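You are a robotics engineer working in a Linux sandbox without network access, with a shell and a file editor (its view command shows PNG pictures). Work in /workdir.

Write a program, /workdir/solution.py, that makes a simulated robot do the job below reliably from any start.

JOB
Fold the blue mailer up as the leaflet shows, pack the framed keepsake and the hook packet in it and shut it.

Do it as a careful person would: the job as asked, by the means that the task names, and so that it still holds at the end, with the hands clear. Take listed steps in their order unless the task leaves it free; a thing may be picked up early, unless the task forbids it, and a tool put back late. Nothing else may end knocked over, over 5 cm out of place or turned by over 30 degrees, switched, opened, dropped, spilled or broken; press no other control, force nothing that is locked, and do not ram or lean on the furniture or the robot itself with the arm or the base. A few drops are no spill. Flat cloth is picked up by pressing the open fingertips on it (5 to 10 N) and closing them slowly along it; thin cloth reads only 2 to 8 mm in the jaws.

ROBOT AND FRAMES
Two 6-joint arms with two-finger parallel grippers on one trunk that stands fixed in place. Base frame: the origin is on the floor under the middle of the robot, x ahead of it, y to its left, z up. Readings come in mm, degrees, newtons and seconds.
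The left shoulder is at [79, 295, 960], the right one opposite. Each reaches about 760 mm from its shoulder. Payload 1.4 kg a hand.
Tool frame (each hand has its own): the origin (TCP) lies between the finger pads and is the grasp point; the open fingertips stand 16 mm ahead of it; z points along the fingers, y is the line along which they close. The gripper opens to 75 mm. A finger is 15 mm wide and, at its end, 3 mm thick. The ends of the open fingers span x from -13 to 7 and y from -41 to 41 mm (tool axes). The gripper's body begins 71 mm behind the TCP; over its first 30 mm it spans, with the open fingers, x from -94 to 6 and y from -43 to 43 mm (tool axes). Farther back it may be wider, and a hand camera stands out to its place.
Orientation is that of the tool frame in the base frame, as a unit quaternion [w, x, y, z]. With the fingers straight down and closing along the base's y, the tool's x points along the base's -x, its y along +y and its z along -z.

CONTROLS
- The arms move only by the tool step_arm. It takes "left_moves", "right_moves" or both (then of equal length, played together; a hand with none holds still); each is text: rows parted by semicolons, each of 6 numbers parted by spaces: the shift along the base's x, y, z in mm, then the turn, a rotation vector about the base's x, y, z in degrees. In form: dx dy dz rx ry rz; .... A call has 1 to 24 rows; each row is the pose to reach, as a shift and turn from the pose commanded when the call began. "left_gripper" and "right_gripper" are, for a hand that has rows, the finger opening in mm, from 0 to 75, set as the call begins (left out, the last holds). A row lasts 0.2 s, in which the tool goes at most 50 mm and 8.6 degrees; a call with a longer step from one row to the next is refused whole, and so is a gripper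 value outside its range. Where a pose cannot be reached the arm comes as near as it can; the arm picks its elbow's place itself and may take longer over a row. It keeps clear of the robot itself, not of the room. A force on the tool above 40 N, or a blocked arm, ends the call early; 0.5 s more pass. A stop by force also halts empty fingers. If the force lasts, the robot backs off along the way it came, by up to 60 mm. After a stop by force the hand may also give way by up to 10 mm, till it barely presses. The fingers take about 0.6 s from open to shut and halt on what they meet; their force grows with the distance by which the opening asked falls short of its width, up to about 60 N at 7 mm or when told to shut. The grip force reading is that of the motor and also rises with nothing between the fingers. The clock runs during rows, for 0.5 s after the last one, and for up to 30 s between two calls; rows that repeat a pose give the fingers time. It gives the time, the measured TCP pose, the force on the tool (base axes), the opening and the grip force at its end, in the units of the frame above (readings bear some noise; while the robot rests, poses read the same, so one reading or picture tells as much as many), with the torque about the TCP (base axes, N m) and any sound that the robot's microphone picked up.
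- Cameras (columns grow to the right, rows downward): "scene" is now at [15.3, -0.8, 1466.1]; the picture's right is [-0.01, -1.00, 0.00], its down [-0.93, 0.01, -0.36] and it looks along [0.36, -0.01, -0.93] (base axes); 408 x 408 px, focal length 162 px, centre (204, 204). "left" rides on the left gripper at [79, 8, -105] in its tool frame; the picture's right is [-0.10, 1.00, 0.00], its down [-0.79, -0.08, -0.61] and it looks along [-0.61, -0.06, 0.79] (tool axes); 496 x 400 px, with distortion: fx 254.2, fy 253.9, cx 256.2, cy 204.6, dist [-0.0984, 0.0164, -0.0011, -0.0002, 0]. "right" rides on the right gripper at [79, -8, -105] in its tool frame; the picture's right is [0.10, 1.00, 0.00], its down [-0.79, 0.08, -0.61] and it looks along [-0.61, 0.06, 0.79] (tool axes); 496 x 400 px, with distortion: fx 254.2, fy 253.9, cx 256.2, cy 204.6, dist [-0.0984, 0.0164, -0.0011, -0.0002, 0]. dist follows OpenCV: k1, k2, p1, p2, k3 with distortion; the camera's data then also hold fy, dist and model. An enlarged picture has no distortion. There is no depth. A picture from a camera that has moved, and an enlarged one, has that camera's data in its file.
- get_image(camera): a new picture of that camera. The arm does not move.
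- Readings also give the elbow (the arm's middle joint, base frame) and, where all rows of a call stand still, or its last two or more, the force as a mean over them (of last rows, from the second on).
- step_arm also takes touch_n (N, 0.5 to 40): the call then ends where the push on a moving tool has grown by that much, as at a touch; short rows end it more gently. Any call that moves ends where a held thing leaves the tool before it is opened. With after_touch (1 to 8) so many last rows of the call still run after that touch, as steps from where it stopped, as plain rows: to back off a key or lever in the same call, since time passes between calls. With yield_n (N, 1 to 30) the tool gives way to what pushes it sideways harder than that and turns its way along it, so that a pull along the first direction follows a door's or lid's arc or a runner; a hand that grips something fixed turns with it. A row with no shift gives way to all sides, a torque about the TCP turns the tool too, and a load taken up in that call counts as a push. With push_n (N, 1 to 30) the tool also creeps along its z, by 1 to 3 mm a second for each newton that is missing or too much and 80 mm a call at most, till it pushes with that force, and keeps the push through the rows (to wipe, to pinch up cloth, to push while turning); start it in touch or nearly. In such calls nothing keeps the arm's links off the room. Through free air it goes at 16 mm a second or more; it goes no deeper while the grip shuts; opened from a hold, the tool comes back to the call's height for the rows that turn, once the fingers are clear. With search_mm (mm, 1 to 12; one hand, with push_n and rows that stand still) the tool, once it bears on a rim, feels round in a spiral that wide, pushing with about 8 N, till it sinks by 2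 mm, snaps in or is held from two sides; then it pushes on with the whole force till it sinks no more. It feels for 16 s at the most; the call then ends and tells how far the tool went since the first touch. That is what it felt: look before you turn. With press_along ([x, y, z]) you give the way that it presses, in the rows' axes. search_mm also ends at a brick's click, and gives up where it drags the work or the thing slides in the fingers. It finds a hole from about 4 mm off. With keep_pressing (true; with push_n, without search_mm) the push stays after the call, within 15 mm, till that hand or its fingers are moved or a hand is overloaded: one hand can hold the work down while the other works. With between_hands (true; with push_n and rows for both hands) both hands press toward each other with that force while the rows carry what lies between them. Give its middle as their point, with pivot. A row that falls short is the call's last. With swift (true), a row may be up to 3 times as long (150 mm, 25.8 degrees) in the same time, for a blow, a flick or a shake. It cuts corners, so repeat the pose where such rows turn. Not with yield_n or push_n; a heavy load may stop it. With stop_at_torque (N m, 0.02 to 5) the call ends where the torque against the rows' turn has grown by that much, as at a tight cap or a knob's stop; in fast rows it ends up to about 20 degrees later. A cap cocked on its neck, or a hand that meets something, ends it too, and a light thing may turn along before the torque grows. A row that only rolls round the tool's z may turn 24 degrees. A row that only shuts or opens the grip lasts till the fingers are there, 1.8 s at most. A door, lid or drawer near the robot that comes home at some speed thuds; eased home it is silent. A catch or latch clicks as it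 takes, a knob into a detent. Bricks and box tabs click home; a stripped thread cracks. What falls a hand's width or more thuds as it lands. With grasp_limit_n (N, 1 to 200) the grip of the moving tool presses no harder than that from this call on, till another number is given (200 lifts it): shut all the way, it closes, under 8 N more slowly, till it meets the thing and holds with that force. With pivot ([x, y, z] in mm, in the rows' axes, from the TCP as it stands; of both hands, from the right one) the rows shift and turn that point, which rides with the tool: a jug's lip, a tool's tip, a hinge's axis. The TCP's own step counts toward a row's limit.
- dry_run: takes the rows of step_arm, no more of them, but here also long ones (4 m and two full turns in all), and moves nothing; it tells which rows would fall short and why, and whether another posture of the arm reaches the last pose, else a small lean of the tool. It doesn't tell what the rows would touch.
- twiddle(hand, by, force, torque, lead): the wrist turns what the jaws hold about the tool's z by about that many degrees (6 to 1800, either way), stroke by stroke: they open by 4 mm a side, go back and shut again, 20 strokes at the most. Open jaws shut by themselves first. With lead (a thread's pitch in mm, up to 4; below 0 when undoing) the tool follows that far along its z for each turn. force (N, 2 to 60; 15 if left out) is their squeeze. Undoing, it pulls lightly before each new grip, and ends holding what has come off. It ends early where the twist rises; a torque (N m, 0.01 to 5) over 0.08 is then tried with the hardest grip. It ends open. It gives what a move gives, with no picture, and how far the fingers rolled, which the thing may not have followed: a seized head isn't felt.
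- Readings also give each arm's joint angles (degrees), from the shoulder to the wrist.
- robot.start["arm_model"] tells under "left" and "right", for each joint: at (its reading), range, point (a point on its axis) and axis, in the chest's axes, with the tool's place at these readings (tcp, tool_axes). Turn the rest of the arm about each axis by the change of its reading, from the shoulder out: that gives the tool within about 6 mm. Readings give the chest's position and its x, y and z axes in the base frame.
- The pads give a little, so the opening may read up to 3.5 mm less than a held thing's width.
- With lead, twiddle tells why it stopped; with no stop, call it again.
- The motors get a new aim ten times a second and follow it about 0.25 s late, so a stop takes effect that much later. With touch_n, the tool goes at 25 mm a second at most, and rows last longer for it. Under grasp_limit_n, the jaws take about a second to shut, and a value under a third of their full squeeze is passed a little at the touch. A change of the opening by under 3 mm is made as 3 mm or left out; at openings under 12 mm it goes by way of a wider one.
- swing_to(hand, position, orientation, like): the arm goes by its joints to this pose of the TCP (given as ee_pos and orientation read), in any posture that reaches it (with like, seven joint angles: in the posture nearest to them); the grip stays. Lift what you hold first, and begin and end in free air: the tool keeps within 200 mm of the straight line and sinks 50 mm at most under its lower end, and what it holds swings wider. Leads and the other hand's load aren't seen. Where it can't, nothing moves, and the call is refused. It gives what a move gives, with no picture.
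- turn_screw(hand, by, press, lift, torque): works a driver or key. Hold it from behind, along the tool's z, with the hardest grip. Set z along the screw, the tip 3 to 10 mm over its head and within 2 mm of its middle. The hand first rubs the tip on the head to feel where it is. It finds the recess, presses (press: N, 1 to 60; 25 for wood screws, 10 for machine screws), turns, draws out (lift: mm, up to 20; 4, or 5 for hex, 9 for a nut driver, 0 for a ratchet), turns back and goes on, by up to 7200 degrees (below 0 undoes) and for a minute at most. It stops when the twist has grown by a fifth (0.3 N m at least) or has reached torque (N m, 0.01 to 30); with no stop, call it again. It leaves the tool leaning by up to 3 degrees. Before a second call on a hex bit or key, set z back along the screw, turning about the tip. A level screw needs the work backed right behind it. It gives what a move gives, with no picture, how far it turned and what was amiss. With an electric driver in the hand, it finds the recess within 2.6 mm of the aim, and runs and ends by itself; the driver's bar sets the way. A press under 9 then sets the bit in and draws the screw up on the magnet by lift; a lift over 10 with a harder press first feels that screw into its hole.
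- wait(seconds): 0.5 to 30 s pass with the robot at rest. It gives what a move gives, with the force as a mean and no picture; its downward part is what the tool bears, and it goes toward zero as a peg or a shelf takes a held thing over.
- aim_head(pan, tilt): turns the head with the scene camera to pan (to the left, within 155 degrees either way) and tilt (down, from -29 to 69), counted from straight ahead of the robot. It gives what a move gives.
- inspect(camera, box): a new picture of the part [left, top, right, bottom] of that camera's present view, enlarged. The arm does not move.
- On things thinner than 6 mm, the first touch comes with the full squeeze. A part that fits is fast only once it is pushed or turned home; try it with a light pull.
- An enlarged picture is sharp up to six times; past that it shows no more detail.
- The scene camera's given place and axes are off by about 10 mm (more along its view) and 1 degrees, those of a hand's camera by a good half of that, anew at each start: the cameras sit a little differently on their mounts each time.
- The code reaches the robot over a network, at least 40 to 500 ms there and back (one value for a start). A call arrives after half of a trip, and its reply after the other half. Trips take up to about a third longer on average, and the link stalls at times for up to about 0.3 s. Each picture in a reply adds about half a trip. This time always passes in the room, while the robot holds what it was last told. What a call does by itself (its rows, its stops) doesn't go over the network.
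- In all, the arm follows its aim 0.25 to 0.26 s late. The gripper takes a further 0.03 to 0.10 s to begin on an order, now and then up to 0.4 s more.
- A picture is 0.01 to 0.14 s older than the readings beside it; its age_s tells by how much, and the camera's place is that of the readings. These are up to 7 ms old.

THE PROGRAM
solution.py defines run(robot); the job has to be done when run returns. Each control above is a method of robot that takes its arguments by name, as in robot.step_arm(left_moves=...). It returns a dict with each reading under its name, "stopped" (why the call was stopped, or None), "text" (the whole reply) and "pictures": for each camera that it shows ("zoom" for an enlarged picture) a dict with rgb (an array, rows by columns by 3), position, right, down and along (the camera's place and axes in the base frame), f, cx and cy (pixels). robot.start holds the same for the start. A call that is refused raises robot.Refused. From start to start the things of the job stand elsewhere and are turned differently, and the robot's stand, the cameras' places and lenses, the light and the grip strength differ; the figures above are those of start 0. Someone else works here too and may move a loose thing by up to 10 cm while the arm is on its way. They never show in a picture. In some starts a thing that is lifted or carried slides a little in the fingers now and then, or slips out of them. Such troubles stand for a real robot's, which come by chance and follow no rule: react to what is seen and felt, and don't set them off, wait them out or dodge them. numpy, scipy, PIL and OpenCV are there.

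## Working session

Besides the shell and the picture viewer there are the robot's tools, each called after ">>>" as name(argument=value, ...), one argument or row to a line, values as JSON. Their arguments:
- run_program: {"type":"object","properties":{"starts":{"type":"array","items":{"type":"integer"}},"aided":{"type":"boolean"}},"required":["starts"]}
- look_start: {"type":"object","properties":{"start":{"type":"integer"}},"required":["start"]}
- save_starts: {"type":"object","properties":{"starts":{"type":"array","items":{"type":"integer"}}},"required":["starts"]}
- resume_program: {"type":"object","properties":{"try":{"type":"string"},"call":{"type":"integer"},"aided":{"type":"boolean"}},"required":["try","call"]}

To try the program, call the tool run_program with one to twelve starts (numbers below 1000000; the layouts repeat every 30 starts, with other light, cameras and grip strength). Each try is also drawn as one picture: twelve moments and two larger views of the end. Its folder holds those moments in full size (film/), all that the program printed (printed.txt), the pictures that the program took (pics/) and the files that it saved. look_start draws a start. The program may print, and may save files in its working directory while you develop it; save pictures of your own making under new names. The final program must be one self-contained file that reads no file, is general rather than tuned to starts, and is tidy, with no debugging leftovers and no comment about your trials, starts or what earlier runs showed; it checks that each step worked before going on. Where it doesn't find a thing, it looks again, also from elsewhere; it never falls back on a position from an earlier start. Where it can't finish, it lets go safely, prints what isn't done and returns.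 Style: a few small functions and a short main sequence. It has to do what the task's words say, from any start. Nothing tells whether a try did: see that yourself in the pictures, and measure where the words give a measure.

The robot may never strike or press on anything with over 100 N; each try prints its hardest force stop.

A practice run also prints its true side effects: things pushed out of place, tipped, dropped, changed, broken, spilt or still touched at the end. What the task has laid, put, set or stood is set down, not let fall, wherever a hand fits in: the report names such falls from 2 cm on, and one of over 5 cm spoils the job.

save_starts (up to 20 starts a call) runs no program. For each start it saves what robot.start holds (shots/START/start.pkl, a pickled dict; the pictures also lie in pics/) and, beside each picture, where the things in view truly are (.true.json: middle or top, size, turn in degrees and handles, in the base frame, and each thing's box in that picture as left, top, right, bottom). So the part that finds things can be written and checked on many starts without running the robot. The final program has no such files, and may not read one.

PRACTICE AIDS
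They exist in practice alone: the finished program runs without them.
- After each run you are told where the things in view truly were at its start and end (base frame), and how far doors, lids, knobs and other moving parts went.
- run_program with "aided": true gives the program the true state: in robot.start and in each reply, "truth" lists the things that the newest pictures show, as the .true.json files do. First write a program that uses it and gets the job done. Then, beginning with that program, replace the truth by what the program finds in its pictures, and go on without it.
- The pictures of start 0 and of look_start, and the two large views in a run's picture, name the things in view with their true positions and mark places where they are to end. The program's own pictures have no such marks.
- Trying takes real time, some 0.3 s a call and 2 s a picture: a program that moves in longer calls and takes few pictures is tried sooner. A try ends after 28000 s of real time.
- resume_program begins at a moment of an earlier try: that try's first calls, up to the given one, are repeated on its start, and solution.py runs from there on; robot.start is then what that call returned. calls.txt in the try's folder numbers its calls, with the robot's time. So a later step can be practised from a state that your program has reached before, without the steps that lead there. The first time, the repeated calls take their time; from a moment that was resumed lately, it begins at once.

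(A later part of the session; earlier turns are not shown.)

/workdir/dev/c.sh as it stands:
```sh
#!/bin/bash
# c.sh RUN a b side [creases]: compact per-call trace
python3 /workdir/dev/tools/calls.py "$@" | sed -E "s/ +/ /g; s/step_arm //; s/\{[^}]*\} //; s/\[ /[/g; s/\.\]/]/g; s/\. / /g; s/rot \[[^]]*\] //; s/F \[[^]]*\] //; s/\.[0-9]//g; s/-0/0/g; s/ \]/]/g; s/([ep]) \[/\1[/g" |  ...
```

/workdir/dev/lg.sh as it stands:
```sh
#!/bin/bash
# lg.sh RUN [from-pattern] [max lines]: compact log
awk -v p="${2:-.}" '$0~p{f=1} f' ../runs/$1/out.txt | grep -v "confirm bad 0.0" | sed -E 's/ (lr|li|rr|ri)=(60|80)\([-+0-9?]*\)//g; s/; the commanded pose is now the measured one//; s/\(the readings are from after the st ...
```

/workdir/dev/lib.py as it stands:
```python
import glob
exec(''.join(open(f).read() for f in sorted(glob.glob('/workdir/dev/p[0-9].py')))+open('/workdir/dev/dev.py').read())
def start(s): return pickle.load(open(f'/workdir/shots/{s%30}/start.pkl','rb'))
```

```bash
cd /workdir/dev && ./lg.sh 048_start98 "raising the front" 22 200; echo; ./lg.sh 048_start111 "right wing" 40 220
```

```text
== raising the front wall 76
#83 squeezed | | l [-92.8 42.9 -0.2] e[-5.2 3.3 -4.1] F[-4 1 24] o65 p[0 0 -25]
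#86 prised | F=15 | l [-59.5 43.7 2.7] e[11.2 4.2 -23.] F[4 -1 19] o0 p[0 0 -25]
#91 look bad 0.000 at [432 219 2] moved [4. -0.3 -0.2] err [-0.5 -1.1 -0.6] | F=15(+0)
== raising the front wall 91
#114 held | d(3 2 0) F=122 | l [-20.3 39.1 28.] e[-16.7 -1.4 0.2] F[-12 1 11] o41 p[5 0 -8]
#121 look bad 0.000 at [434 219 1] moved [2.2 -0.2 -0.5] err [0.6 -1.3 -0.1] | F=72(+0)
position [434.1 218.9 1.] -> [420. 224. 0.] edge 336
#127 pinch 2.6 | F=72 | l [-73.6 38.8 39.4] e[0.3 -0.4 0.5] F[-4 0 -1] o3
#132 look bad 0.000 at [420 222 -1] moved [0.4 -2.3 -0.6] err [0.9 -0.8 -0.7] | 
== raising the back wall 132
#138 pinch 2.6 | | l [-73.8 39.5 41.1] e[0.4 -0.1 1.2] F[-5 1 1] o3
#144 pinch 1.9 | d(0 8 -8) tilt 12 z 35 lo=2 lr=5 li=4? rbe=17 | r [80.4 -122.1 70.1] e[2.5 -1. 0.6] F[-6 -2 2] o2
#156 held | d(-2 11 -2) tilt 21 z 22 B=144 lr=1? li=1? rbe=-16 ro=2 | r [27.5 -107.9 55.5] e[-0.5 8.2 17.7] F[0 -2 8] o2 p[0 0 -2]
#158 opened | d(-6 12 -9) B=100 rbe=-5 ro=0 rw=2 | r [45. -117. 42.6] e[1.9 -0.7 0.7] F[-5 -3 3] o60
#162 look bad 0.000 at [415 231 -10] moved [-5.6 9.3 -9.6] err [1.1 -2.6 -0.2] | F=70(-1) B=85(+2) L=-1(-1) lfe=1(+0) lbe=-5(+1) rfe=0(+0) rbe=-5(+0?)
position [414.8 231.1 -10.1] -> [420. 224. 0.] edge 336
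#168 pinch 2.6 | d(1 3 0) B=83 lbe=-6 lo=0 | l [-72.8 39.1 39.2] e[2.1 -0.1 0.6] F[-5 1 2] o3
#173 look bad 0.000 at [423 224 0] moved [2.5 0.3 -0.2] err [2. -1.1 -0.4] | 
== folding the right ears in 173
#185 held | d(-2 1 0) F=70 B=75 rbe=150 | r [36.8 -63.4 21.4] e[2.1 2.4 4.8] F[-5 -7 3] o0 p[1 1 0]
#192 held | d(-2 1 0) rfe=143 rbe=89 | r [-42.3 -65.9 21.3] e[-2.7 -0.1 -1.7] F[-6 -6 2] o0 p[-1 1 0]

== folding the right wing in 469
#476 pinch 2.4 | d(-2 1 0) | l [61.5 26.1 169.9] e[-0.8 1.1 1.] F[-10 2 1] o2
#492 held | rw=154 | r [56.1 -66.9 124.3] e[1.2 -1.6 -1.5] F[-8 -2 0] o16 | l [62.7 26. 170.6] e[0.5 1. 1.7] F[8 -3 3] o2
#498 look bad 0.001 at [398 59 1] moved [2.5 -0.1 0.3] err [2. 0.5 0.7] | L=0(+1?) T=-1(-1?) rw=92(+0?)
== folding the left wing in 498
 NOTE 502 right hand out of reach, approached as far as the arm can: row 8 (row 8: joint 4 at its end (1 is at the shoulder); short by 11.0 mm and 1.0 degrees)
#505 pinch 1.9 | d(5 3 -3) rw=92 | r [57.3 -35.1 189.2] e[-4.1 -1.4 -5.2] F[6 3 0] o2
#519 held | d(11 13 -4) L=-2 T=3 lw=111 | l [55.4 65.1 126.5] e[1.1 -0.1 0.8] F[-6 -4 1] o48 | r [61.3 -24.4 185.6] e[-0.2 0.6 16.7] F[-4 -3 4] o2
#526 look bad 0.001 at [407 75 1] moved [8.8 15.6 0.] err [2.5 0.2 -0.3] | L=0(+1?) T=1(+0?) lw=62(+1)
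== folding the left wing in 526
#535 pinch 33.6 | d(5 1 -5) L=4 lw=62 | r [57.2 -27.3 156.6] e[-3.5 -2.3 -12.3] F[4 2 2] o34
Trying again: the right hand did not get hold of the card
#540 look bad 0.008 at [413 78 -3] moved [6.7 2.3 -4.7] err [1.7 1. 0.] | L=0(-1?) T=1(-1?) lw=62(+0)
position [413.3 77.6 -3.4] -> [396. 56. 0.] edge 203
#546 confirm bad 0.100 moved [-0.2 -0. 0.2] err [1.5 1. 0.2]
#548 pinch 2.6 | L=0 T=1? | l [-61.3 39.5 41.5] e[0.9 0.3 0.6] F[-3 1 0] o3
#553 look bad 0.001 at [398 60 1] moved [2.1 4.1 0.8] err [1.8 0.3 0.3] | 
== folding the left wing in 553
#562 pinch 33.4 | d(30 6 -6) tilt 8 z 11 | r [59.5 -26.8 176.3] e[-1.2 -1.8 7.4] F[-1 0 -3] o33
Trying again: the right hand did not get hold of the card
#566 look bad 0.006 at [427 67 -6] moved [28.9 6.4 -6.5] err [1.2 0.4 -0.2] | L=-1(+1?) T=0(+0?) lw=62(+0)
position [426.9 66.9 -5.6] -> [396. 56. 0.] edge 203
#574 pinch 2.4 | d(-2 0 0) | l [-63.1 40.7 39.2] e[-1. 1.5 -1.7] F[-6 1 -1] o2
#579 look bad 0.001 at [396 58 1] moved [0.2 2. 1.] err [1.9 0.2 0.4] | 
== folding the left wing in 579
#588 pinch 2.2 | d(24 6 -1) tilt 5 z 7 L=-3 | r [67.6 -23. 185.] e[4.8 2. 16.2] F[-3 -2 -2] o2
#605 held | d(5 5 0) L=-1 T=-1 lw=26 | l [61. 66.2 131.] e[5.7 0.9 5.1] F[-6 -2 2] o16 | r [59.4 -22.6 173.5] e[-3.4 2.4 4.6] F[1 1 6] o2
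#612 look bad 0.000 at [404 63 1] moved [7.9 4.8 -0.2] err [2.7 0.2 0.2] | L=-1(+0?) T=0(+0?) lw=44(+0)
The job is not done; it failed at: folding the left wing in
#612 | d(-3 0 0) F=90? B=90? L=-2? lfe=90 lbe=90 lo=90 lr=81 li=99 lw=44 rfe=90? rbe=90? ro=90? rr=80? ri=99? rw=92?
real 1430 s
```

```bash
cd /workdir/dev && for s in 107 116 120; do echo "--- $s"; ./lg.sh 048_start$s "right wing" 60 220 | awk '/creasing/{exit} {print}'; done
```

```text
--- 107
== folding the right wing in 406
#412 pinch 2.2 | d(-1 -4 0) | l [61.4 24.5 168.8] e[-0.2 -0.5 -0.1] F[10 -5 1] o2
#426 held | d(-17 8 -1) tilt 1 z 1 L=-2 rw=31 | r [63.9 -72.7 126.1] e[9.4 -7.5 0.4] F[-2 -2 1] o17 | l [49.3 30.6 168.4] e[-12.3 5.6 -0.5] F[-10 5 0] o2
#432 look bad 0.000 at [390 57 -1] moved [-11.4 -1.1 -0.8] err [0.2 3.3 0.5] | L=0(+1?) T=-2(-1?) rw=28(+0?)
position [389.6 57.3 -0.8] -> [402. 56. 0.] edge 286
#436 confirm bad 0.111 moved [0.1 -0.2 -0.2] err [0.2 3. 0.3]
#438 pinch 2.5 | d(0 -4 0) rw=28? | l [-62.6 37.4 42.4] e[-0.4 -1.8 1.4] F[-5 4 1] o2
#443 look bad 0.000 at [399 55 -1] moved [-2.8 -1.1 -0.9] err [-0.2 4. -0.6] | 
== folding the right wing in 443
#451 pinch 2.2 | d(2 -4 0) L=0 | l [64. 24.9 168.1] e[2.1 -0.1 -0.8] F[-10 3 0] o2
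#464 held | d(0 -2 0) rw=153 | r [52.3 -66. 122.7] e[-2.4 -0.7 -3.1] F[-6 -1 1] o17 | l [61.7 27. 167.8] e[-0.3 2. -1.1] F[0 0 2] o2
#470 look bad 0.001 at [399 57 -1] moved [-0.2 2. -0.4] err [-0.4 3.8 0.1] | L=1(+1?) T=-2(-1?) rw=92(+0?)
== folding the left wing in 470
#479 pinch 2.2 | d(-1 -4 0) rw=91 | r [63.2 -22.8 174.3] e[3.6 2.2 5.4] F[5 5 0] o2
#495 held | d(-25 -21 1) tilt 1 z 2 L=-2 lw=35 | l [57.6 70.5 125.] e[4.4 5.2 -0.4] F[-6 1 1] o17 | r [46.4 -35.4 172.3] e[-13.2 -10.4 3.4] F[-4 -5 3] o2
#502 look bad 0.005 at [370 50 1] moved [-28.6 -7.4 2.5] err [-0.1 4.4 -0.5] | L=-1(+1?) T=-1(-1?) lw=28(-1)
position [370.3 50. 1.2] -> [402. 56. 0.] edge 286
#509 confirm bad 0.159 moved [0. 0. 0.1] err [-0.1 4.5 -0.4]
#511 pinch 2.5 | d(-1 -4 -1) lw=28 | l [-62.8 40.5 40.9] e[-0.6 1.3 -0.] F[-4 3 1] o2
#516 look bad 0.005 at [396 55 -1] moved [-6.5 -1.4 -0.6] err [0.1 3.7 -0.3] | 
== folding the left wing in 516
#522 pinch 2.2 | d(2 -4 0) L=0 | r [66.4 -25. 171.2] e[3.3 -0. 2.3] F[7 5 0] o2
#539 held | d(-3 -5 0) lw=156 | l [51.8 66.6 124.3] e[-3.7 1.3 -1.6] F[-7 -2 0] o16 | r [62.3 -25.2 169.] e[-0.8 -0.2 0.1] F[7 4 7] o2
#546 look bad 0.006 at [393 54 0] moved [-2.9 -0.5 0.6] err [0.1 4.2 0.3] | L=-1(+0?) T=3(+3?) lw=94(+1)
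--- 116
== folding the right wing in 486
#493 pinch 2.3 | d(-2 1 0) | l [61.5 24.9 169.8] e[-0.9 -0.1 0.9] F[9 -4 3] o2
#506 held | d(-2 3 0) rw=152 | r [53.5 -68. 123.7] e[-1.5 -2.7 -2.2] F[-8 0 1] o16 | l [61.6 26.6 168.7] e[-0.8 1.6 -0.2] F[-9 4 0] o2
#512 look bad 0.001 at [397 62 1] moved [0.2 2. 0.1] err [1.9 -0.8 0.3] | L=0(+0?) T=-1(-1?) rw=91(+0?)
== folding the left wing in 512
#521 pinch 2.2 | d(-7 -1 0) B=91 rw=91 | r [66.4 -24.7 168.2] e[5. 0.3 -0.7] F[-4 -2 1] o2
#537 held | d(-22 -5 2) lw=15 | l [62.5 71.2 127.9] e[8.1 5.9 2.2] F[-4 1 2] o17 | r [57.7 -26.9 168.6] e[-3.6 -1.9 -0.3] F[2 1 5] o2
#544 look bad 0.003 at [372 66 2] moved [-24.9 4.5 0.9] err [1.9 -0.6 0.1] | L=-1(+1?) T=-2(+0?) lw=16(+1)
position [372.1 66.3 1.8] -> [396. 56. 0.] edge 241
#548 confirm bad 0.165 moved [-0.3 -0.1 0.2] err [1.6 -0.7 0.3]
#550 pinch 2.5 | d(-2 1 0) | l [-62.7 40.2 40.] e[-0.5 1. -1.] F[-4 2 0] o2
#555 look bad 0.005 at [391 56 0] moved [-5. -0.2 0.2] err [0.9 -1.4 0.5] | 
== folding the left wing in 555
#562 pinch 2.2 | d(-6 -2 0) | r [62.4 -24.7 166.9] e[-0.8 0.3 -2.] F[8 7 2] o2
#577 held | d(-23 -16 1) tilt 1 z 3 L=-3 lw=22 | l [61. 70.6 126.5] e[5.5 5.4 0.6] F[-5 1 2] o17 | r [53.6 -35.3 167.5] e[-9.6 -10.3 -1.4] F[-9 -7 -2] o2
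#584 look bad 0.006 at [380 52 0] moved [-11. -3.9 0.3] err [1.9 -0.3 0.7] | L=-1(+0?) T=-1(+0?) lw=20(+0)
position [380. 51.9 0.5] -> [396. 56. 0.] edge 241
#588 confirm bad 0.164 moved [-0.2 0.1 0.1] err [1.7 -0.2 0.8]
#590 pinch 2.6 | L=-1 lw=20 | l [-60.9 37. 41.6] e[1.3 -2.2 0.6] F[-4 3 1] o3
#595 look bad 0.006 at [392 57 0] moved [-4.1 0.7 0.1] err [1.8 -0.5 0.4] | 
== folding the left wing in 595
#604 pinch 2.3 | d(-2 1 0) L=1 | r [68.1 -25.3 174.1] e[4.7 -0.3 5.2] F[-8 -5 1] o2
#621 held | d(-22 -9 1) L=-2 lw=27 | l [63.2 71.6 126.8] e[7.5 6.3 0.8] F[-6 1 0] o17 | r [58.5 -33.1 174.4] e[-5. -8.1 5.5] F[-6 -5 1] o2
#628 look bad 0.005 at [376 60 0] moved [-15.4 2.9 0.] err [2.3 -0.7 0.4] | L=-1(+0?) T=0(+0?) lw=26(+0)
position [376.4 59.5 0.2] -> [396. 56. 0.] edge 241
#632 confirm bad 0.156 moved [-0.4 -0.1 0.2] err [2. -0.7 0.7]
#634 pinch 2.6 | lw=25 | l [-62.3 39.4 41.] e[-0.1 0.2 0.1] F[-4 3 1] o3
#639 look bad 0.004 at [392 55 0] moved [-3.6 -0.9 -0.] err [1.3 -1.1 0.2] | 
== folding the left wing in 639
#648 pinch 2.3 | d(-2 1 0) L=1 | r [67. -25. 172.7] e[3.6 -0. 3.9] F[-7 -6 1] o2
#664 held | d(-4 0 0) lw=156 | l [50.4 64.3 125.5] e[-5.2 -1. -0.5] F[-7 -2 1] o16 | r [65.2 -24.9 174.3] e[1.8 0.1 5.4] F[3 2 -1] o2
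#671 look bad 0.006 at [390 54 0] moved [-2.6 -1.2 -0.4] err [1.7 -1.3 -0.2] | L=-1(+0?) T=3(+3?) lw=93(+0)
--- 120
== folding the right wing in 468
#475 pinch 2.3 | d(3 1 -1) | l [61.4 24.6 169.1] e[-0.8 -0.4 0.2] F[-5 2 0] o2
#489 held | d(-2 3 -2) rw=150 | r [53.2 -69.1 123.1] e[-1.7 -3.8 -2.8] F[-6 -3 1] o16 | l [59.6 25.9 168.7] e[-2.6 0.9 -0.2] F[2 -2 5] o2
#495 look bad 0.000 at [393 63 0] moved [-3. 1.6 -0.5] err [-2.7 -1.1 0.1] | L=0(+1?) T=-1(-1?) rw=90(+1?)
== folding the left wing in 495
 STOP 499 stopped in row 13 (right hand): the force on the tool passed its limit at 40 N 
#503 pinch 2.3 | d(1 2 0) L=2 rw=89 | r [66.6 -19.8 164.] e[5.1 2.6 0.2] F[-4 -3 0] o2
#519 held | d(-12 -12 1) tilt 1 z 1 L=-1 lbe=90 lw=24 | l [64.6 74.2 126.5] e[10.4 8.9 0.8] F[-5 1 1] o16 | r [58.1 -30. 165.6] e[-3.1 -5. -3.3] F[3 -1 3] o2
#526 look bad 0.005 at [370 65 1] moved [-22.9 2.4 0.9] err [-1.8 0.2 0.] | L=0(+1?) T=-1(+0?) lw=21(+2)
position [370.4 65.1 1.2] -> [396. 56. 0.] edge 203
#530 confirm bad 0.186 moved [-0.3 0.1 0.2] err [-2.1 0.3 0.2]
#532 pinch 2.6 | d(2 0 0) lw=19 | l [-62.6 38.9 40.8] e[-0.4 -0.3 -0.1] F[-2 -1 5] o3
#537 look bad 0.005 at [391 56 0] moved [-4.8 -0.2 0.1] err [-2.9 -1. -0.] | 
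== folding the left wing in 537
#545 pinch 2.3 | L=1 | r [63. -23.9 168.5] e[0.7 1.1 -0.4] F[2 2 3] o2
#562 held | d(-15 -14 1) tilt 1 z 1 L=-2 lw=29 | l [62.7 72.3 126.4] e[7.8 7. 0.6] F[-5 1 1] o16 | r [53.7 -34.1 169.7] e[-8.6 -9.1 0.8] F[-8 -9 -2] o2
#569 look bad 0.006 at [367 58 1] moved [-24. 2.7 0.6] err [-1.9 -0.4 0.6] | L=-1(+1?) T=0(+0?) lw=26(+1)
position [367.1 58.5 0.7] -> [396. 56. 0.] edge 203
#573 confirm bad 0.184 moved [-0.3 0.2 0.2] err [-2.2 -0.2 0.8]
#575 pinch 2.6 | lw=25 | l [-62.6 40.5 40.3] e[-0.4 1.3 -0.7] F[-1 -1 0] o3
#580 look bad 0.005 at [391 55 0] moved [-4.5 -0.7 -0.2] err [-2.3 -0.5 0.7] | 
== folding the left wing in 580
#587 pinch 2.3 | L=0 | r [63.8 -27. 167.6] e[1.4 -2. -1.3] F[-8 -7 -1] o2
#602 held | lw=156 | l [51.3 65.9 125.] e[-3.7 0.7 -0.9] F[-7 -3 2] o16 | r [63.3 -27.3 168.] e[0.8 -2.3 -0.9] F[-3 -3 -1] o2
#609 look bad 0.006 at [389 54 0] moved [-2.9 -1.7 -0.1] err [-2.2 -1.2 0.6] | L=1(+1?) T=0(+0?) lw=94(+1)
```

```bash
cd /workdir/dev && cat tools/calls.py; python3 tools/calls.py 048_start116 521 538 left lw L | cut -c1-220; python3 tools/calls.py 048_start116 521 538 right lw L | cut -c1-220; ls ../runs/048_start116 | head -100 | tr '\n' ' '
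```

```text
exec(open('/workdir/dev/lib.py').read())
run,a,b,side=sys.argv[1],int(sys.argv[2]),int(sys.argv[3]),sys.argv[4]
log=pickle.load(open(f'/workdir/runs/{run}/log.pkl','rb')); states,_=pickle.load(open(f'/workdir/runs/{run}/states.pkl','rb'))
for n,name,kw,r,arms in log:
    if a<=n<=b:
        st,ad,_,true,things=pickle.loads(states[n]); arm=Arm.__new__(Arm); arm.__dict__.update(ad[side]); Bi=inv(st['box'])
        print(n,name,{k[:7]:v for k,v in kw.items() if k.endswith('gripper') or 'limit' in k},apply(Bi@arm.true(),TIP),'e',apply(Bi@arm.true(),TIP)-apply(Bi@arm.goal,TIP),'rot',turn_of((Bi@arm.true())[:3,:3]@(Bi@arm.goal)[:3,:3].T),'F',np.round(r.get(side+'_ft_force',[0])),'p',np.round(arm.push[:3]),'o%.0f'%arm.opening,' '.join('%s=%d'%(SHORT[k],true[k]) for k in true if SHORT[k] in sys.argv[5:]))
521 step_arm {'grasp_l': 200, 'right_g': 0} [-115.6  435.8  172.2] e [-0.9  0.3  0.5] rot [ 0.2  0.3 -0. ] F [-0.  0. -3.] p [0. 0. 0.] o62 lw=1 L=0
522 step_arm {} [105.2 248.2 152. ] e [-15.2  22.9  -3.8] rot [4.8 5.9 4.5] F [-9. -4. -1.] p [0. 0. 0.] o62 lw=1 L=0
523 step_arm {} [119.4 225.8 153.8] e [-1.   0.6 -1.9] rot [0.8 0.8 0. ] F [-10.  -5.  -1.] p [0. 0. 0.] o62 lw=1 L=0
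524 step_arm {} [119.9 130.  123. ] e [-0.5  0.8 -2.7] rot [ 0.2 -0.   0.1] F [-1.  1.  2.] p [0. 0. 0.] o62 lw=1 L=0
525 wait {} [119.9 130.  123. ] e [-0.5  0.8 -2.7] rot [0.2 0.  0.1] F [-1.  0.  2.] p [0. 0. 0.] o62 lw=1 L=0
526 step_arm {} [119.5 129.6 123.2] e [-0.9  0.3 -2.5] rot [ 0.2  0.1 -0. ] F [-6. -1.  0.] p [0. 0. 0.] o62 lw=1 L=0
527 step_arm {} [120.5 129.6 125.5] e [ 0.1  0.3 -0.2] rot [0.2 0.  0.1] F [-8. -2.  0.] p [0. 0. 0.] o62 lw=1 L=0
528 step_arm {} [ 85.5 129.9 124.7] e [ 0.1  0.7 -1. ] rot [0.1 0.3 0. ] F [ 8.  2. -1.] p [-1. -0.  0.] o62 lw=5 L=0
529 step_arm {} [ 72.  122.7 125.2] e [ 0.6 -0.6 -0.4] rot [-0.1 -0.1  0.2] F [ 8.  5. -2.] p [-1. -1.  0.] o62 lw=16 L=0
530 step_arm {} [ 67.9 115.6 125.6] e [ 6.5  3.3 -0.1] rot [-0.1 -1.5  0.2] F [ 8.  6. -1.] p [-1. -2.  0.] o62 lw=25 L=0
531 step_arm {} [ 68.7 105.2 125.8] e [11.3  7.9  0.1] rot [ 0.8 -2.9  0.3] F [ 7.  8. -1.] p [-0. -3.  0.] o62 lw=35 L=0
532 step_arm {} [ 73.3  90.5 128.1] e [16.9  9.2  2.4] rot [ 1.  -4.5  0.8] F [ 8.  8. -1.] p [ 1. -3.  0.] o62 lw=33 L=-1
533 step_arm {} [ 74.9  78.9 130.7] e [22.5 12.6  5. ] rot [ 0.8 -5.5  1.1] F [ 8.  8. -1.] p [ 2. -3.  0.] o62 lw=33 L=-2
534 step_arm {'left_gr': 40} [ 71.3  72.8 131.9] e [28.5  7.5  6.2] rot [ 0.5 -6.8  1.2] F [12.  6. -2.] p [0. 0. 0.] o39 lw=15 L=0
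535 step_arm {'left_gr': 26} [ 67.   72.2 129.2] e [17.2  6.9  3.5] rot [ 0.8 -3.8  0.9] F [-3. -0.  0.] p [0. 0. 0.] o26 lw=15 L=0
536 step_arm {'left_gr': 17} [ 62.5  71.3 127.9] e [8.2 6.  2.2] rot [ 0.9 -1.4  0.6] F [-5.  1.  1.] p [0. 0. 0.] o17 lw=15 L=-1
537 wait {} [ 62.5  71.2 127.9] e [8.1 5.9 2.2] rot [ 0.8 -1.5  0.7] F [-4.  1.  2.] p [0. 0. 0.] o17 lw=15 L=-1
538 step_arm {'left_gr': 70} [ 65.3  90.2 135.5] e [30.8  4.9  9.9] rot [ 0.4 -8.1  0.7] F [12.  1. -1.] p [0. 0. 0.] o70 lw=22 L=-2
521 step_arm {'grasp_l': 200, 'right_g': 0} [ 66.4 -24.7 168.2] e [ 5.   0.3 -0.7] rot [ 0.6 -1.7 -0.2] F [-4. -2.  1.] p [0. 0. 0.] o2 lw=1 L=0
522 step_arm {} [ 66.6 -24.8 168.4] e [ 5.3  0.2 -0.5] rot [ 0.8 -1.7 -0.2] F [-0.  0.  0.] p [0. 0. 0.] o2 lw=1 L=0
523 step_arm {} [ 66.7 -24.9 168.4] e [ 5.4  0.1 -0.5] rot [ 0.8 -1.7 -0.2] F [-1.  0.  2.] p [0. 0. 0.] o2 lw=1 L=0
524 step_arm {} [ 66.7 -24.9 168.4] e [ 5.4  0.1 -0.5] rot [ 0.8 -1.7 -0.2] F [-1.  0.  2.] p [0. 0. 0.] o2 lw=1 L=0
525 wait {} [ 66.7 -24.9 168.4] e [ 5.4  0.1 -0.5] rot [ 0.8 -1.7 -0.2] F [-0. -0.  2.] p [0. 0. 0.] o2 lw=1 L=0
526 step_arm {} [ 66.7 -24.9 168.4] e [ 5.4  0.1 -0.5] rot [ 0.8 -1.7 -0.2] F [-0.  1.  3.] p [0. 0. 0.] o2 lw=1 L=0
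527 step_arm {} [ 66.7 -24.9 168.4] e [ 5.4  0.1 -0.5] rot [ 0.8 -1.7 -0.2] F [-1.  0.  2.] p [0. 0. 0.] o2 lw=1 L=0
528 step_arm {} [ 58.3 -16.7 166.9] e [-3.1  8.3 -2. ] rot [ 0.9 -0.8  0.5] F [-3. -1.  1.] p [ 1.  0. -0.] o2 lw=5 L=0
529 step_arm {} [ 59.8 -19.6 166.6] e [-1.5  5.4 -2.3] rot [ 0.6 -0.9  1.2] F [-4. -1.  1.] p [ 1.  1. -0.] o2 lw=16 L=0
530 step_arm {} [ 65.4 -25.4 168.2] e [ 4.  -0.4 -0.7] rot [ 0.8 -1.3  0.5] F [-1. -2.  3.] p [ 1.  2. -0.] o2 lw=25 L=0
531 step_arm {} [ 64.6 -25.4 168.8] e [ 3.3 -0.4 -0.1] rot [ 0.9 -1.2  0.7] F [ 4. -3.  5.] p [ 0.  3. -0.] o2 lw=35 L=0
532 step_arm {} [ 56.5 -27.1 169.1] e [-4.8 -2.1  0.2] rot [0.2 0.  0.4] F [ 5. -2.  5.] p [-1.  3. -0.] o2 lw=33 L=-1
533 step_arm {} [ 50.1 -28.7 169.3] e [-11.2  -3.7   0.4] rot [-0.5  1.1  0.6] F [ 5. -3.  5.] p [-2.  3. -0.] o2 lw=33 L=-2
534 step_arm {'left_gr': 40} [ 53.4 -23.6 167.9] e [-7.9  1.4 -1. ] rot [0.1 0.5 0.8] F [-9. -6.  1.] p [0. 0. 0.] o2 lw=15 L=0
535 step_arm {'left_gr': 26} [ 58.6 -26.3 168.8] e [-2.7 -1.3 -0.1] rot [ 0.2 -0.2  0.2] F [-2.  0.  3.] p [0. 0. 0.] o2 lw=15 L=0
536 step_arm {'left_gr': 17} [ 57.9 -26.8 168.6] e [-3.5 -1.8 -0.3] rot [0.1 0.1 0.1] F [1. 3. 4.] p [0. 0. 0.] o2 lw=15 L=-1
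537 wait {} [ 57.7 -26.9 168.6] e [-3.6 -1.9 -0.3] rot [0.1 0.1 0.1] F [2. 2. 5.] p [0. 0. 0.] o2 lw=15 L=-1
538 step_arm {'left_gr': 70} [ 47.2 -17.9 167.9] e [-14.2   7.1  -1. ] rot [0.4 0.6 3.2] F [-1.  2.  5.] p [0. 0. 0.] o3 lw=22 L=-2
calls.txt film film.png g420.pkl g420.png g422.pkl g422.png g427.pkl g427.png g445.pkl g445.png g447.pkl g447.png g452.pkl g452.png g470.pkl g470.png g472.pkl g472.png log.pkl out.txt pics printed.txt room150.png room475.png room64.png solution.py states.pkl v067.pkl v067.png v075.pkl v075.png v078.pkl v078.png v086.pkl v086.png v157.pkl v157.png v167.pkl v167.png v174.pkl v174.png v185.pkl v185.png v192.pkl v192.png v213.pkl v213.png v217.pkl v217.png v224.pkl v224.png v228.pkl v228.png v256.pkl v256.png v260.pkl v260.png v267.pkl v267.png v272.pkl v272.png v293.pkl v293.png v298.pkl v298.png v319.pkl v319.png v324.pkl v324.png v336.pkl v336.png v341.pkl v341.png v381.pkl v381.png v388.pkl v388.png v418.pkl v418.png v433.pkl v433.png v443.pkl v443.png v458.pkl v458.png v468.pkl v468.png v474.pkl v474.png v479.pkl v479.png v486.pkl v486.png v489.pkl v489.png v512.pkl v512.png v515.pkl v515.png 
```

```bash
cd /workdir/dev && python3 tools/calls.py 048_start98 102 116 left F lfe rfe | cut -c1-200; python3 tools/calls.py 048_start98 108 114 right F | cut -c1-200; grep -n "held" ../runs/048_start*/out.txt | grep -E "F=1[0-9][0-9]" | cut -c1-200; ls ../runs/048_start98/film
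```

```text
102 step_arm {} [-92.1  41.5  46.1] e [0.4 0.9 0.3] rot [ 0.  -0.5  0.1] F [0. 1. 3.] p [0. 0. 0.] o70 lfe=0 F=14 rfe=0
103 step_arm {} [-83.7  41.2   9.3] e [-1.2  0.6  0.9] rot [-0.1  0.2  0.4] F [-5.  1.  2.] p [0. 0. 0.] o70 lfe=0 F=14 rfe=0
104 step_arm {} [-76.1  40.8  24.3] e [-10.2   0.3  -1.6] rot [0.4 2.4 0.3] F [-3.  2. -5.] p [1. 0. 1.] o71 lfe=0 F=28 rfe=0
105 step_arm {} [-66.8  40.5  35.9] e [-18.    0.   -1.9] rot [0.1 4.  0.3] F [-11.  -0.   0.] p [2. 0. 1.] o71 lfe=0 F=44 rfe=0
106 step_arm {'left_gr': 70} [-40.4  40.9  53.2] e [-10.3   0.4   3.9] rot [-0.1  2.6  0.5] F [-9. -0.  3.] p [4. 0. 0.] o71 lfe=0 F=73 rfe=0
107 step_arm {'left_gr': 55} [-21.8  40.2  53.4] e [ 6.6 -0.4  4.3] rot [-0.6 -0.9  0.3] F [-10.  -1.   5.] p [ 5. -0. -3.] o55 lfe=0 F=101 rfe=0
108 step_arm {'left_gr': 40} [-12.8  41.   48.7] e [11.9  0.5  2.6] rot [-0.1 -2.7  0. ] F [-9. -2.  6.] p [ 5. -0. -5.] o40 lfe=0 F=121 rfe=0
109 step_arm {'left_gr': 40} [-16.1  40.9  41.7] e [-1.3  0.4  1.3] rot [-0.2  0.8  0.8] F [-9. -2.  8.] p [ 4. -0. -6.] o40 lfe=0 F=122 rfe=0
110 step_arm {'left_gr': 40} [-19.   40.8  32.7] e [-10.9   0.3  -1.4] rot [0.  3.2 0.7] F [-9. -0.  9.] p [ 3. -0. -7.] o40 lfe=0 F=122 rfe=0
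111 step_arm {'left_gr': 40} [-19.4  39.7  30.6] e [-15.   -0.9   1.5] rot [-0.3  4.1  0.5] F [-10.  -0.  12.] p [ 4. -0. -8.] o41 lfe=0 F=122 rfe=0
112 step_arm {'left_gr': 40} [-21.   39.4  28.1] e [-17.   -1.1  -0.4] rot [-0.4  4.2  0.5] F [-4.  2. 12.] p [ 5. -0. -8.] o41 lfe=0 F=122 rfe=0
113 step_arm {'left_gr': 40} [-20.3  39.1  28. ] e [-16.7  -1.4   0.2] rot [-0.3  4.1  0.5] F [-12.   0.  11.] p [ 5. -0. -8.] o41 lfe=0 F=122 rfe=0
114 wait {} [-20.3  39.1  28. ] e [-16.7  -1.4   0.2] rot [-0.3  4.1  0.5] F [-12.   0.  11.] p [ 5. -0. -8.] o41 lfe=0 F=122 rfe=0
115 step_arm {} [-52.3  40.7 117. ] e [ 0.3  0.1 -1. ] rot [ 0.  -0.3 -0.4] F [ 1. -1. -3.] p [0. 0. 0.] o40 lfe=0 F=72 rfe=0
116 step_arm {} [-53.4  40.5 117.1] e [-0.8 -0.  -0.9] rot [-0.  -0.1 -0.4] F [ 0. -1. -3.] p [0. 0. 0.] o40 lfe=0 F=72 rfe=0
108 step_arm {'left_gr': 40} [ 27.9 -66.3  -7.3] e [ -6.7  -7.5 -12.2] rot [ 2.6 -3.6  1.2] F [-1.  0. 28.] p [  0.   0. -25.] o30 F=121
109 step_arm {'left_gr': 40} [ 28.  -66.3  -7.3] e [ -6.6  -7.6 -12.1] rot [ 2.6 -3.6  1. ] F [-2.  1. 28.] p [  0.   0. -25.] o30 F=122
110 step_arm {'left_gr': 40} [ 28.  -66.3  -7.4] e [ -6.6  -7.6 -12.2] rot [ 2.6 -3.6  1. ] F [-2.  1. 30.] p [  0.   0. -25.] o30 F=122
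111 step_arm {'left_gr': 40} [ 28.  -66.3  -7.4] e [ -6.6  -7.6 -12.2] rot [ 2.6 -3.6  1. ] F [-1.  1. 29.] p [  0.   0. -25.] o30 F=122
112 step_arm {'left_gr': 40} [ 28.1 -66.3  -7.4] e [ -6.5  -7.6 -12.2] rot [ 2.7 -3.7  1. ] F [-2.  0. 29.] p [  0.   0. -25.] o30 F=122
113 step_arm {'left_gr': 40} [ 28.1 -66.3  -7.4] e [ -6.5  -7.6 -12.2] rot [ 2.7 -3.7  1. ] F [-0.  0. 29.] p [  0.   0. -25.] o30 F=122
114 wait {} [ 28.1 -66.3  -7.4] e [ -6.5  -7.6 -12.2] rot [ 2.7 -3.7  1. ] F [-1.  2. 30.] p [  0.   0. -25.] o30 F=122
../runs/048_start102/out.txt:14:#183 held | F=144 lfe=-22 rfe=-22 | l [-4.2 40.4 30.8] e[-0.6 -0.2  3. ] F[-3  1 14] o40 p[ 3  0 -9]
../runs/048_start107/out.txt:14:#127 held | d(1 -4 0) F=145 lfe=-25 rfe=-25 | l [-3.8 42.1 30.5] e[-0.2  1.5  2.7] F[-3  0 12] o41 p[ 4  0 -9]
../runs/048_start111/out.txt:18:#199 held | F=145 lfe=-24 rfe=-24 | l [-3.  40.6 30.4] e[0.6 0.  2.6] F[-6  2 12] o41 p[ 3 -1 -9]
../runs/048_start113/out.txt:15:#134 held | F=145 lfe=-23 rfe=-23 | l [-8.1 42.3 29.9] e[-4.5  1.8  2.1] F[-9  3 12] o40 p[ 5 -1 -8]
../runs/048_start116/out.txt:19:#206 held | F=145 lfe=-24 rfe=-24 | l [-5.  41.6 29.5] e[-1.4  1.   1.7] F[-8  3 12] o40 p[ 4 -1 -9]
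../runs/048_start120/out.txt:14:#186 held | F=147 lfe=-28 rfe=-28 | l [-2.1 41.2 30.2] e[1.5 0.6 2.3] F[-3  2 14] o40 p[ 3 -1 -9]
../runs/048_start91/out.txt:27:#175 held | d(4 -1 -1) F=147 lfe=-28 rfe=-28 | l [-4.2 41.  29.5] e[-0.6  0.5  1.6] F[-3  3 14] o40 p[ 4 -1 -9]
../runs/048_start98/out.txt:10:#114 held | d(3 2 0) F=122 | l [-20.3  39.1  28. ] e[-16.7  -1.4   0.2] F[-12   1  11] o41 p[ 5  0 -8]
00_0s.png
01_35s.png
02_79s.png
03_110s.png
04_160s.png
05_231s.png
06_362s.png
07_514s.png
08_675s.png
09_790s.png
10_927s.png
11_1069s.png
```

```bash
cd /workdir/dev && cat lib.py tools/t9.py tools/t10.py; cat geo.py | head -120
```

```text
import glob
exec(''.join(open(f).read() for f in sorted(glob.glob('/workdir/dev/p[0-9].py')))+open('/workdir/dev/dev.py').read())
def start(s): return pickle.load(open(f'/workdir/shots/{s%30}/start.pkl','rb'))
exec(open('/workdir/dev/geo.py').read())
def confirm(rig): pass
def pinch(rig,side): rig.arms[side].opening=2
Z={n:0 for n in PANELS}
BUILT={**Z,'front':90,'back':90,**{f'{s} {n}':90 for s in SIDES for n in ('front ear','back ear','outer','rim','inner')}}
W={**BUILT,'left wing':86,'right wing':86}
for b in eval(sys.argv[1]):
    print(b)
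    for name,ang,after,f in (('wingR',BUILT,{'right wing':86},lambda r:fold_wing(r,'right')),('wingL',{**BUILT,'right wing':86},W,lambda r:fold_wing(r,'left')),('tuck',W,{'tuck':62},crease_tuck),('shut',{**W,'tuck':62},{'lid':88,'tuck':90},shut_lid),("side",{**W,"tuck":90,"lid":88},{},lambda r:come(r,"left",tool(r,(0,190,125),hand(-90,0,50))))):
        print(' ',name); r=Dry(b,ang,ignore=tuple(PANELS),limit=5); f(r); r.angles.update(after); r.ignore=(); r.limit=25; print('  park'); park(r)
exec(open('/workdir/dev/geo.py').read())
def confirm(rig): pass
def pinch(rig,side): rig.arms[side].opening=2
def show(*a): pass
Z={n:0 for n in PANELS}
for b in eval(sys.argv[1]):
    print(b,'front'); r=Dry(b,{**Z,'front':24},ignore=tuple(PANELS),limit=8); raise_front(r)
    print(b,'back'); r=Dry(b,{**Z,'front':90},ignore=tuple(PANELS),limit=8); raise_back(r)
exec(open('/workdir/dev/lib.py').read())
def _hull_pts(tip, base, z0, z1, step=4):
    out=[]
    for t in np.linspace(0,1,int(abs(z1-z0)/step)+2):
        x0,x1,y0,y1=(1-t)*np.array(tip)+t*np.array(base); z=z0+t*(z1-z0)
        xs=np.linspace(x0,x1,int((x1-x0)/step)+2); ys=np.linspace(y0,y1,int(abs(y1-y0)/step)+2)
        out+= [(x,y,z) for x in xs for y in (y0,y1)]+[(x,y,z) for x in (x0,x1) for y in ys]
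    return np.array(out)
_F=_hull_pts((-8,7,0,3),(-85,6,0,28),16,-66)
_BODY=_hull_pts((-94,6,-43,43),(-94,6,-43,43),-71,-101,6)
_MOT=np.array([(-44+30*cosd(a),30*sind(a),z) for a in range(0,360,15) for z in range(-105,-195,-8)])
def hand_parts(o,side):
    s=SIDES[side]; cam=np.array((87,8*s,-115.))
    sph=np.array([(cosd(a)*cosd(b),sind(a)*cosd(b),sind(b)) for a in range(0,360,30) for b in range(-75,90,30)])
    f=np.vstack([_F+(0,o/2,0),(_F+(0,o/2,0))*(1,-1,1)])
    return {'tip':f[f[:,2]>-14],'finger':f[f[:,2]<=-14],'body':_BODY,'motor':_MOT,'cam':np.vstack([cam+18*sph,np.linspace((-20,0,-150),cam,25)])}
def arm_parts(arm,q):
    T,p,ax=arm.chain(q); sph=np.array([(cosd(a)*cosd(b),sind(a)*cosd(b),sind(b)) for a in range(0,360,30) for b in range(-75,90,30)])
    return {'wrist':np.vstack([p[3]+42*sph,p[4]+42*sph]),'fore':np.vstack([c+32*sph for c in np.linspace(p[2],p[3],12)])}
def poly_dist(P,outline):
    A=np.array(outline,float); B=np.roll(A,-1,0); d=B-A
    t=np.clip(((P[:,None,:2]-A)*d).sum(2)/(d*d).sum(1),0,1)
    e=np.linalg.norm(P[:,None,:2]-A-t[...,None]*d,axis=2).min(1)
    x,y=P[:,0,None],P[:,1,None]
    ins=(((A[:,1]>y)!=(B[:,1]>y))&(x<A[:,0]+(y-A[:,1])*d[:,0]/np.where(d[:,1]==0,1e-9,d[:,1]))).sum(1)%2==1
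    thru=ins&(np.abs(P[:,2])<3.5)
    return np.where(thru,-e,np.hypot(np.where(ins,0,e),P[:,2])-1.4)
def clearance(arm,T,q,o,box,angles,ignore=(),others=None):
    parts={k:apply(T,v) for k,v in hand_parts(o,arm.side).items()}; parts.update(arm_parts(arm,q))
    out=[]; fr=panel_frames(box,angles)
    for k,P in parts.items():
        out.append((P[:,2].min()-TABLE,k,'table'))
        for n,F in fr.items():
            if (k,n) in ignore or (k in('tip','finger') and n in ignore): continue
            L=apply(inv(F),P)
            if np.abs(L[:,2]).min()>30: continue
            out.append((poly_dist(L,PANELS[n][3]).min(),k,SHORT.get(n,n)))
        for n,Q in (others or {}).items():
            from scipy.spatial import cKDTree
            out.append((cKDTree(Q).query(P)[0].min(),k,n))
    return sorted(out),parts
def check(arm,T,o,box,angles,ignore=(),tag='',q0=None,n=3,others=None,quiet=False):
    q=arm.joints_for(T,arm.q if q0 is None else q0); arm.q=q; A=arm.true(q); d,a=gap(A,T)
    c,parts=clearance(arm,A,q,o,box,angles,ignore,others)
    if not quiet: print('%-14s q%s miss %.0fmm %.0fdeg |'%(tag,np.round(q).astype(int),d,a),', '.join('%s-%s %.0f'%(k,m,x) for x,k,m in c[:n] if x<25))
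    return np.vstack(list(parts.values()))
S6=start(6)
def arms(): 
    A={s:Arm(S6,s) for s in SIDES}
    for a in A.values(): a.q=np.array([0,60,90,50,90,0.])
    return A
from scipy.spatial import cKDTree
class Dry(Rig):
    """runs step functions without a robot; prints the worst clearances and misses of each move"""
    def __init__(s, box, angles, ignore=(), limit=12):
        s.arms=arms(); s.box=flat_pose(*box); s.angles=dict(angles); s.ignore=ignore; s.limit=limit; s.tag=''; s.n=0; s.cloud={}
        for side,a in s.arms.items(): a.q=np.array([-40.0,10,105,60,90,-20]); a.goal=a.command=a.true(); a.opening=75
        s.reading={'t':0}; s.clicks=0
    def call(s,name,**kw): return {}
    def settle(s,*a,**k): pass
    def send(s,commands,**o):
        s.n+=1
        for side in commands:
            if side+'_gripper' in o: s.arms[side].opening=o[side+'_gripper']
        worst={}; miss=(0,0)
        for i in range(len(next(iter(commands.values())))):
            for side in commands:
                a=s.arms[side]; path=a.dry_path
                if i>=len(path): continue
                T=path[i]; a.q=a.joints_for(T); A=a.true(); miss=np.maximum(miss,gap(A,T))
                c,parts=clearance(a,A,a.q,a.opening,s.box,s.angles,s.ignore,{'other':v for k,v in s.cloud.items() if k!=side})
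                P=s.cloud[side]=np.vstack(list(parts.values()))
                for k,Q in parts.items():
                    if k!='fore': c.append((np.hypot(np.maximum(Q[:,0]-152,0),np.maximum(np.abs(Q[:,2]-885)-15,0)).min()-15,k,'plate'))
                    low=Q[apply(inv(s.box),Q)[:,1]<-290]
                    if len(low): c.append((low[:,2].min()-TABLE-23,k,'goods'))
                for x,k,m in c:
                    if m=='other': x-=25
                    key=side[0]+'.'+k+'-'+m; worst[key]=min(worst.get(key,99),x)
        bad=sorted((x,k) for k,x in worst.items() if x<s.limit and not k.endswith('tip-table'))
        if bad or miss[0]>2 or miss[1]>4:
            fr=sys._getframe()
            while fr.f_code.co_name in ('send','move','dmove','swing'): fr=fr.f_back
            print('  %s:%d'%(fr.f_code.co_name,s.n),'miss %.0fmm %.0fdeg'%tuple(miss) if miss[0]>2 or miss[1]>4 else '',', '.join('%s %.0f'%(k,x) for x,k in bad[:5]),' '.join(str(np.round(s.arms[h].q).astype(int)) for h in commands if miss[1]>4))
        return True
    def swing(s,pace=7,**targets):
        for side,q in targets.items():
            a=s.arms[side]; a.dry_path=[a.true(a.q+(q-a.q)*t) for t in np.linspace(0,1,12)]; a.goal=a.true(q)
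        s.send({side:s.arms[side].dry_path for side in targets})
        for side,q in targets.items(): s.arms[side].q=q
def _cmds(self,path,push): self.dry_path=list(path); return list(path)
Arm.commands=_cmds
def show(*a,**k): pass
def snap(*a,**k): pass
CORNERS=((395,40,0),(435,180,0),(395,180,0),(435,40,0))
```

```bash
cd /workdir/dev && for p in 102:183 107:127 111:199 113:134 116:206 120:186 91:175; do s=${p%%:*}; n=${p##*:}; echo -n "$s: "; ./c.sh 048_start$s $((n-10)) $((n-1)) left F; done
```

```text
102: 173 [-74 39 26] e[-8 -1 0] p[1 0 1] o70 F=35;174 [-63 40 37] e[-15 0 0] p[2 0 1] o70 F=51;175 [-35 39 52] e[-5 -1 2] p[4 0 0] o70 F=81;176 [-30 41 51] e[-1 1 2] p[5 0 -2] o55 F=93;177 [-16 40 45] e[8 0 0] p[5 0 -4] o41 F=122;178 [-8 41 39] e[6 1 0] p[4 0 -5] o41 F=134;179 [-7 39 36] e[1 -1 2] p[3 0 -5] o41 F=137;180 [-5 41 34] e[0 1 4] p[2 0 -6] o41 F=140;181 [-4 40 32] e[0 0 3] p[3 0 -8] o41 F=142;182 [-4 40 31] e[-1 0 3] p[3 0 -9] o41 F=142;
107: 117 [-74 39 25] e[-8 0 0] p[1 0 1] o70 F=36;118 [-62 40 36] e[-13 0 -1] p[2 0 1] o70 F=52;119 [-33 40 50] e[-3 0 0] p[4 0 0] o70 F=82;120 [-31 40 50] e[-2 0 0] p[4 -1 -1] o56 F=91;121 [-20 41 46] e[4 0 0] p[5 -1 -3] o41 F=114;122 [-10 41 39] e[4 0 0] p[4 -1 -4] o41 F=132;123 [-7 41 36] e[0 0 2] p[3 -1 -5] o41 F=136;124 [-6 40 33] e[-1 0 4] p[3 -1 -6] o41 F=140;125 [-5 40 32] e[-1 0 3] p[3 -1 -8] o41 F=142;126 [-4 42 31] e[-1 1 3] p[3 -1 -9] o41 F=143;
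111: 189 [-72 40 25] e[-6 0 0] p[1 0 1] o70 F=39;190 [-61 41 35] e[-12 0 -2] p[2 0 1] o70 F=53;191 [-33 41 49] e[-2 0 0] p[4 0 0] o70 F=82;192 [-29 41 49] e[-1 1 0] p[4 0 -1] o55 F=92;193 [-21 41 47] e[3 0 1] p[5 -1 -3] o41 F=112;194 [-12 41 41] e[2 1 1] p[4 -1 -4] o41 F=127;195 [-6 40 36] e[1 0 2] p[3 -1 -6] o41 F=137;196 [-4 42 33] e[0 1 4] p[3 -1 -7] o41 F=140;197 [-4 40 31] e[0 0 3] p[3 -1 -8] o41 F=142;198 [-3 40 31] e[0 0 3] p[3 -1 -9] o41 F=143;
113: 124 [-72 41 24] e[-6 1 -1] p[1 0 1] o70 F=42;125 [-58 42 35] e[-9 1 -2] p[2 0 1] o70 F=60;126 [-28 42 47] e[2 1 -1] p[4 0 0] o70 F=89;127 [-32 41 47] e[-4 1 -1] p[4 0 0] o56 F=92;128 [-30 42 46] e[-5 2 0] p[4 0 -1] o40 F=104;129 [-16 42 39] e[-1 2 0] p[4 0 -3] o40 F=128;130 [-11 43 35] e[-3 2 1] p[4 0 -4] o40 F=136;131 [-10 42 32] e[-5 2 3] p[4 -1 -6] o40 F=140;132 [-9 42 31] e[-5 1 2] p[5 -1 -8] o40 F=142;133 [-8 42 30] e[-4 2 2] p[5 -1 -8] o40 F=143;
116: 196 [-71 40 25] e[-6 0 0] p[1 0 1] o70 F=40;197 [-59 41 36] e[-10 0 -1] p[2 0 1] o70 F=56;198 [-32 41 48] e[-1 1 -1] p[4 0 0] o70 F=84;199 [-31 41 47] e[-3 1 -1] p[4 0 -1] o56 F=91;200 [-27 42 46] e[-2 1 0] p[4 0 -2] o40 F=106;201 [-13 42 39] e[1 2 0] p[5 0 -4] o40 F=128;202 [-8 42 35] e[0 2 1] p[4 0 -5] o40 F=136;203 [-6 42 32] e[-1 2 3] p[4 0 -6] o40 F=140;204 [-6 41 30] e[-2 0 2] p[4 -1 -8] o40 F=142;205 [-5 41 30] e[-2 0 2] p[4 -1 -9] o40 F=143;
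120: 176 [-73 41 25] e[-7 0 0] p[1 0 1] o70 F=37;177 [-63 41 34] e[-14 1 -3] p[2 0 1] o70 F=49;178 [-33 41 50] e[-3 0 1] p[4 0 0] o70 F=81;179 [-29 40 50] e[-1 0 1] p[4 0 -2] o56 F=92;180 [-19 41 47] e[5 1 0] p[5 0 -4] o40 F=116;181 [-7 41 39] e[7 0 0] p[4 0 -5] o40 F=134;182 [-5 40 36] e[2 0 2] p[3 0 -5] o40 F=138;183 [-3 41 33] e[0 1 4] p[2 0 -6] o40 F=141;184 [-4 40 32] e[0 0 3] p[2 -1 -9] o40 F=143;185 [-2 41 31] e[0 0 3] p[3 -1 -9] o40 F=145;
91: 165 [-71 40 26] e[-5 0 0] p[1 0 1] o70 F=40;166 [-59 40 37] e[-10 0 0] p[2 0 1] o70 F=56;167 [-29 40 49] e[0 0 0] p[4 0 0] o70 F=86;168 [-30 41 48] e[-1 0 0] p[4 1 -1] o55 F=92;169 [-26 41 47] e[-1 1 1] p[4 1 -2] o41 F=106;170 [-11 41 40] e[3 1 0] p[4 0 -4] o40 F=129;171 [-7 42 35] e[0 1 1] p[4 0 -5] o41 F=137;172 [-5 42 32] e[0 1 3] p[3 0 -7] o41 F=141;173 [-6 40 31] e[-2 0 3] p[4 0 -9] o41 F=142;174 [-5 41 30] e[-1 0 3] p[4 0 -9] o40 F=144;
```

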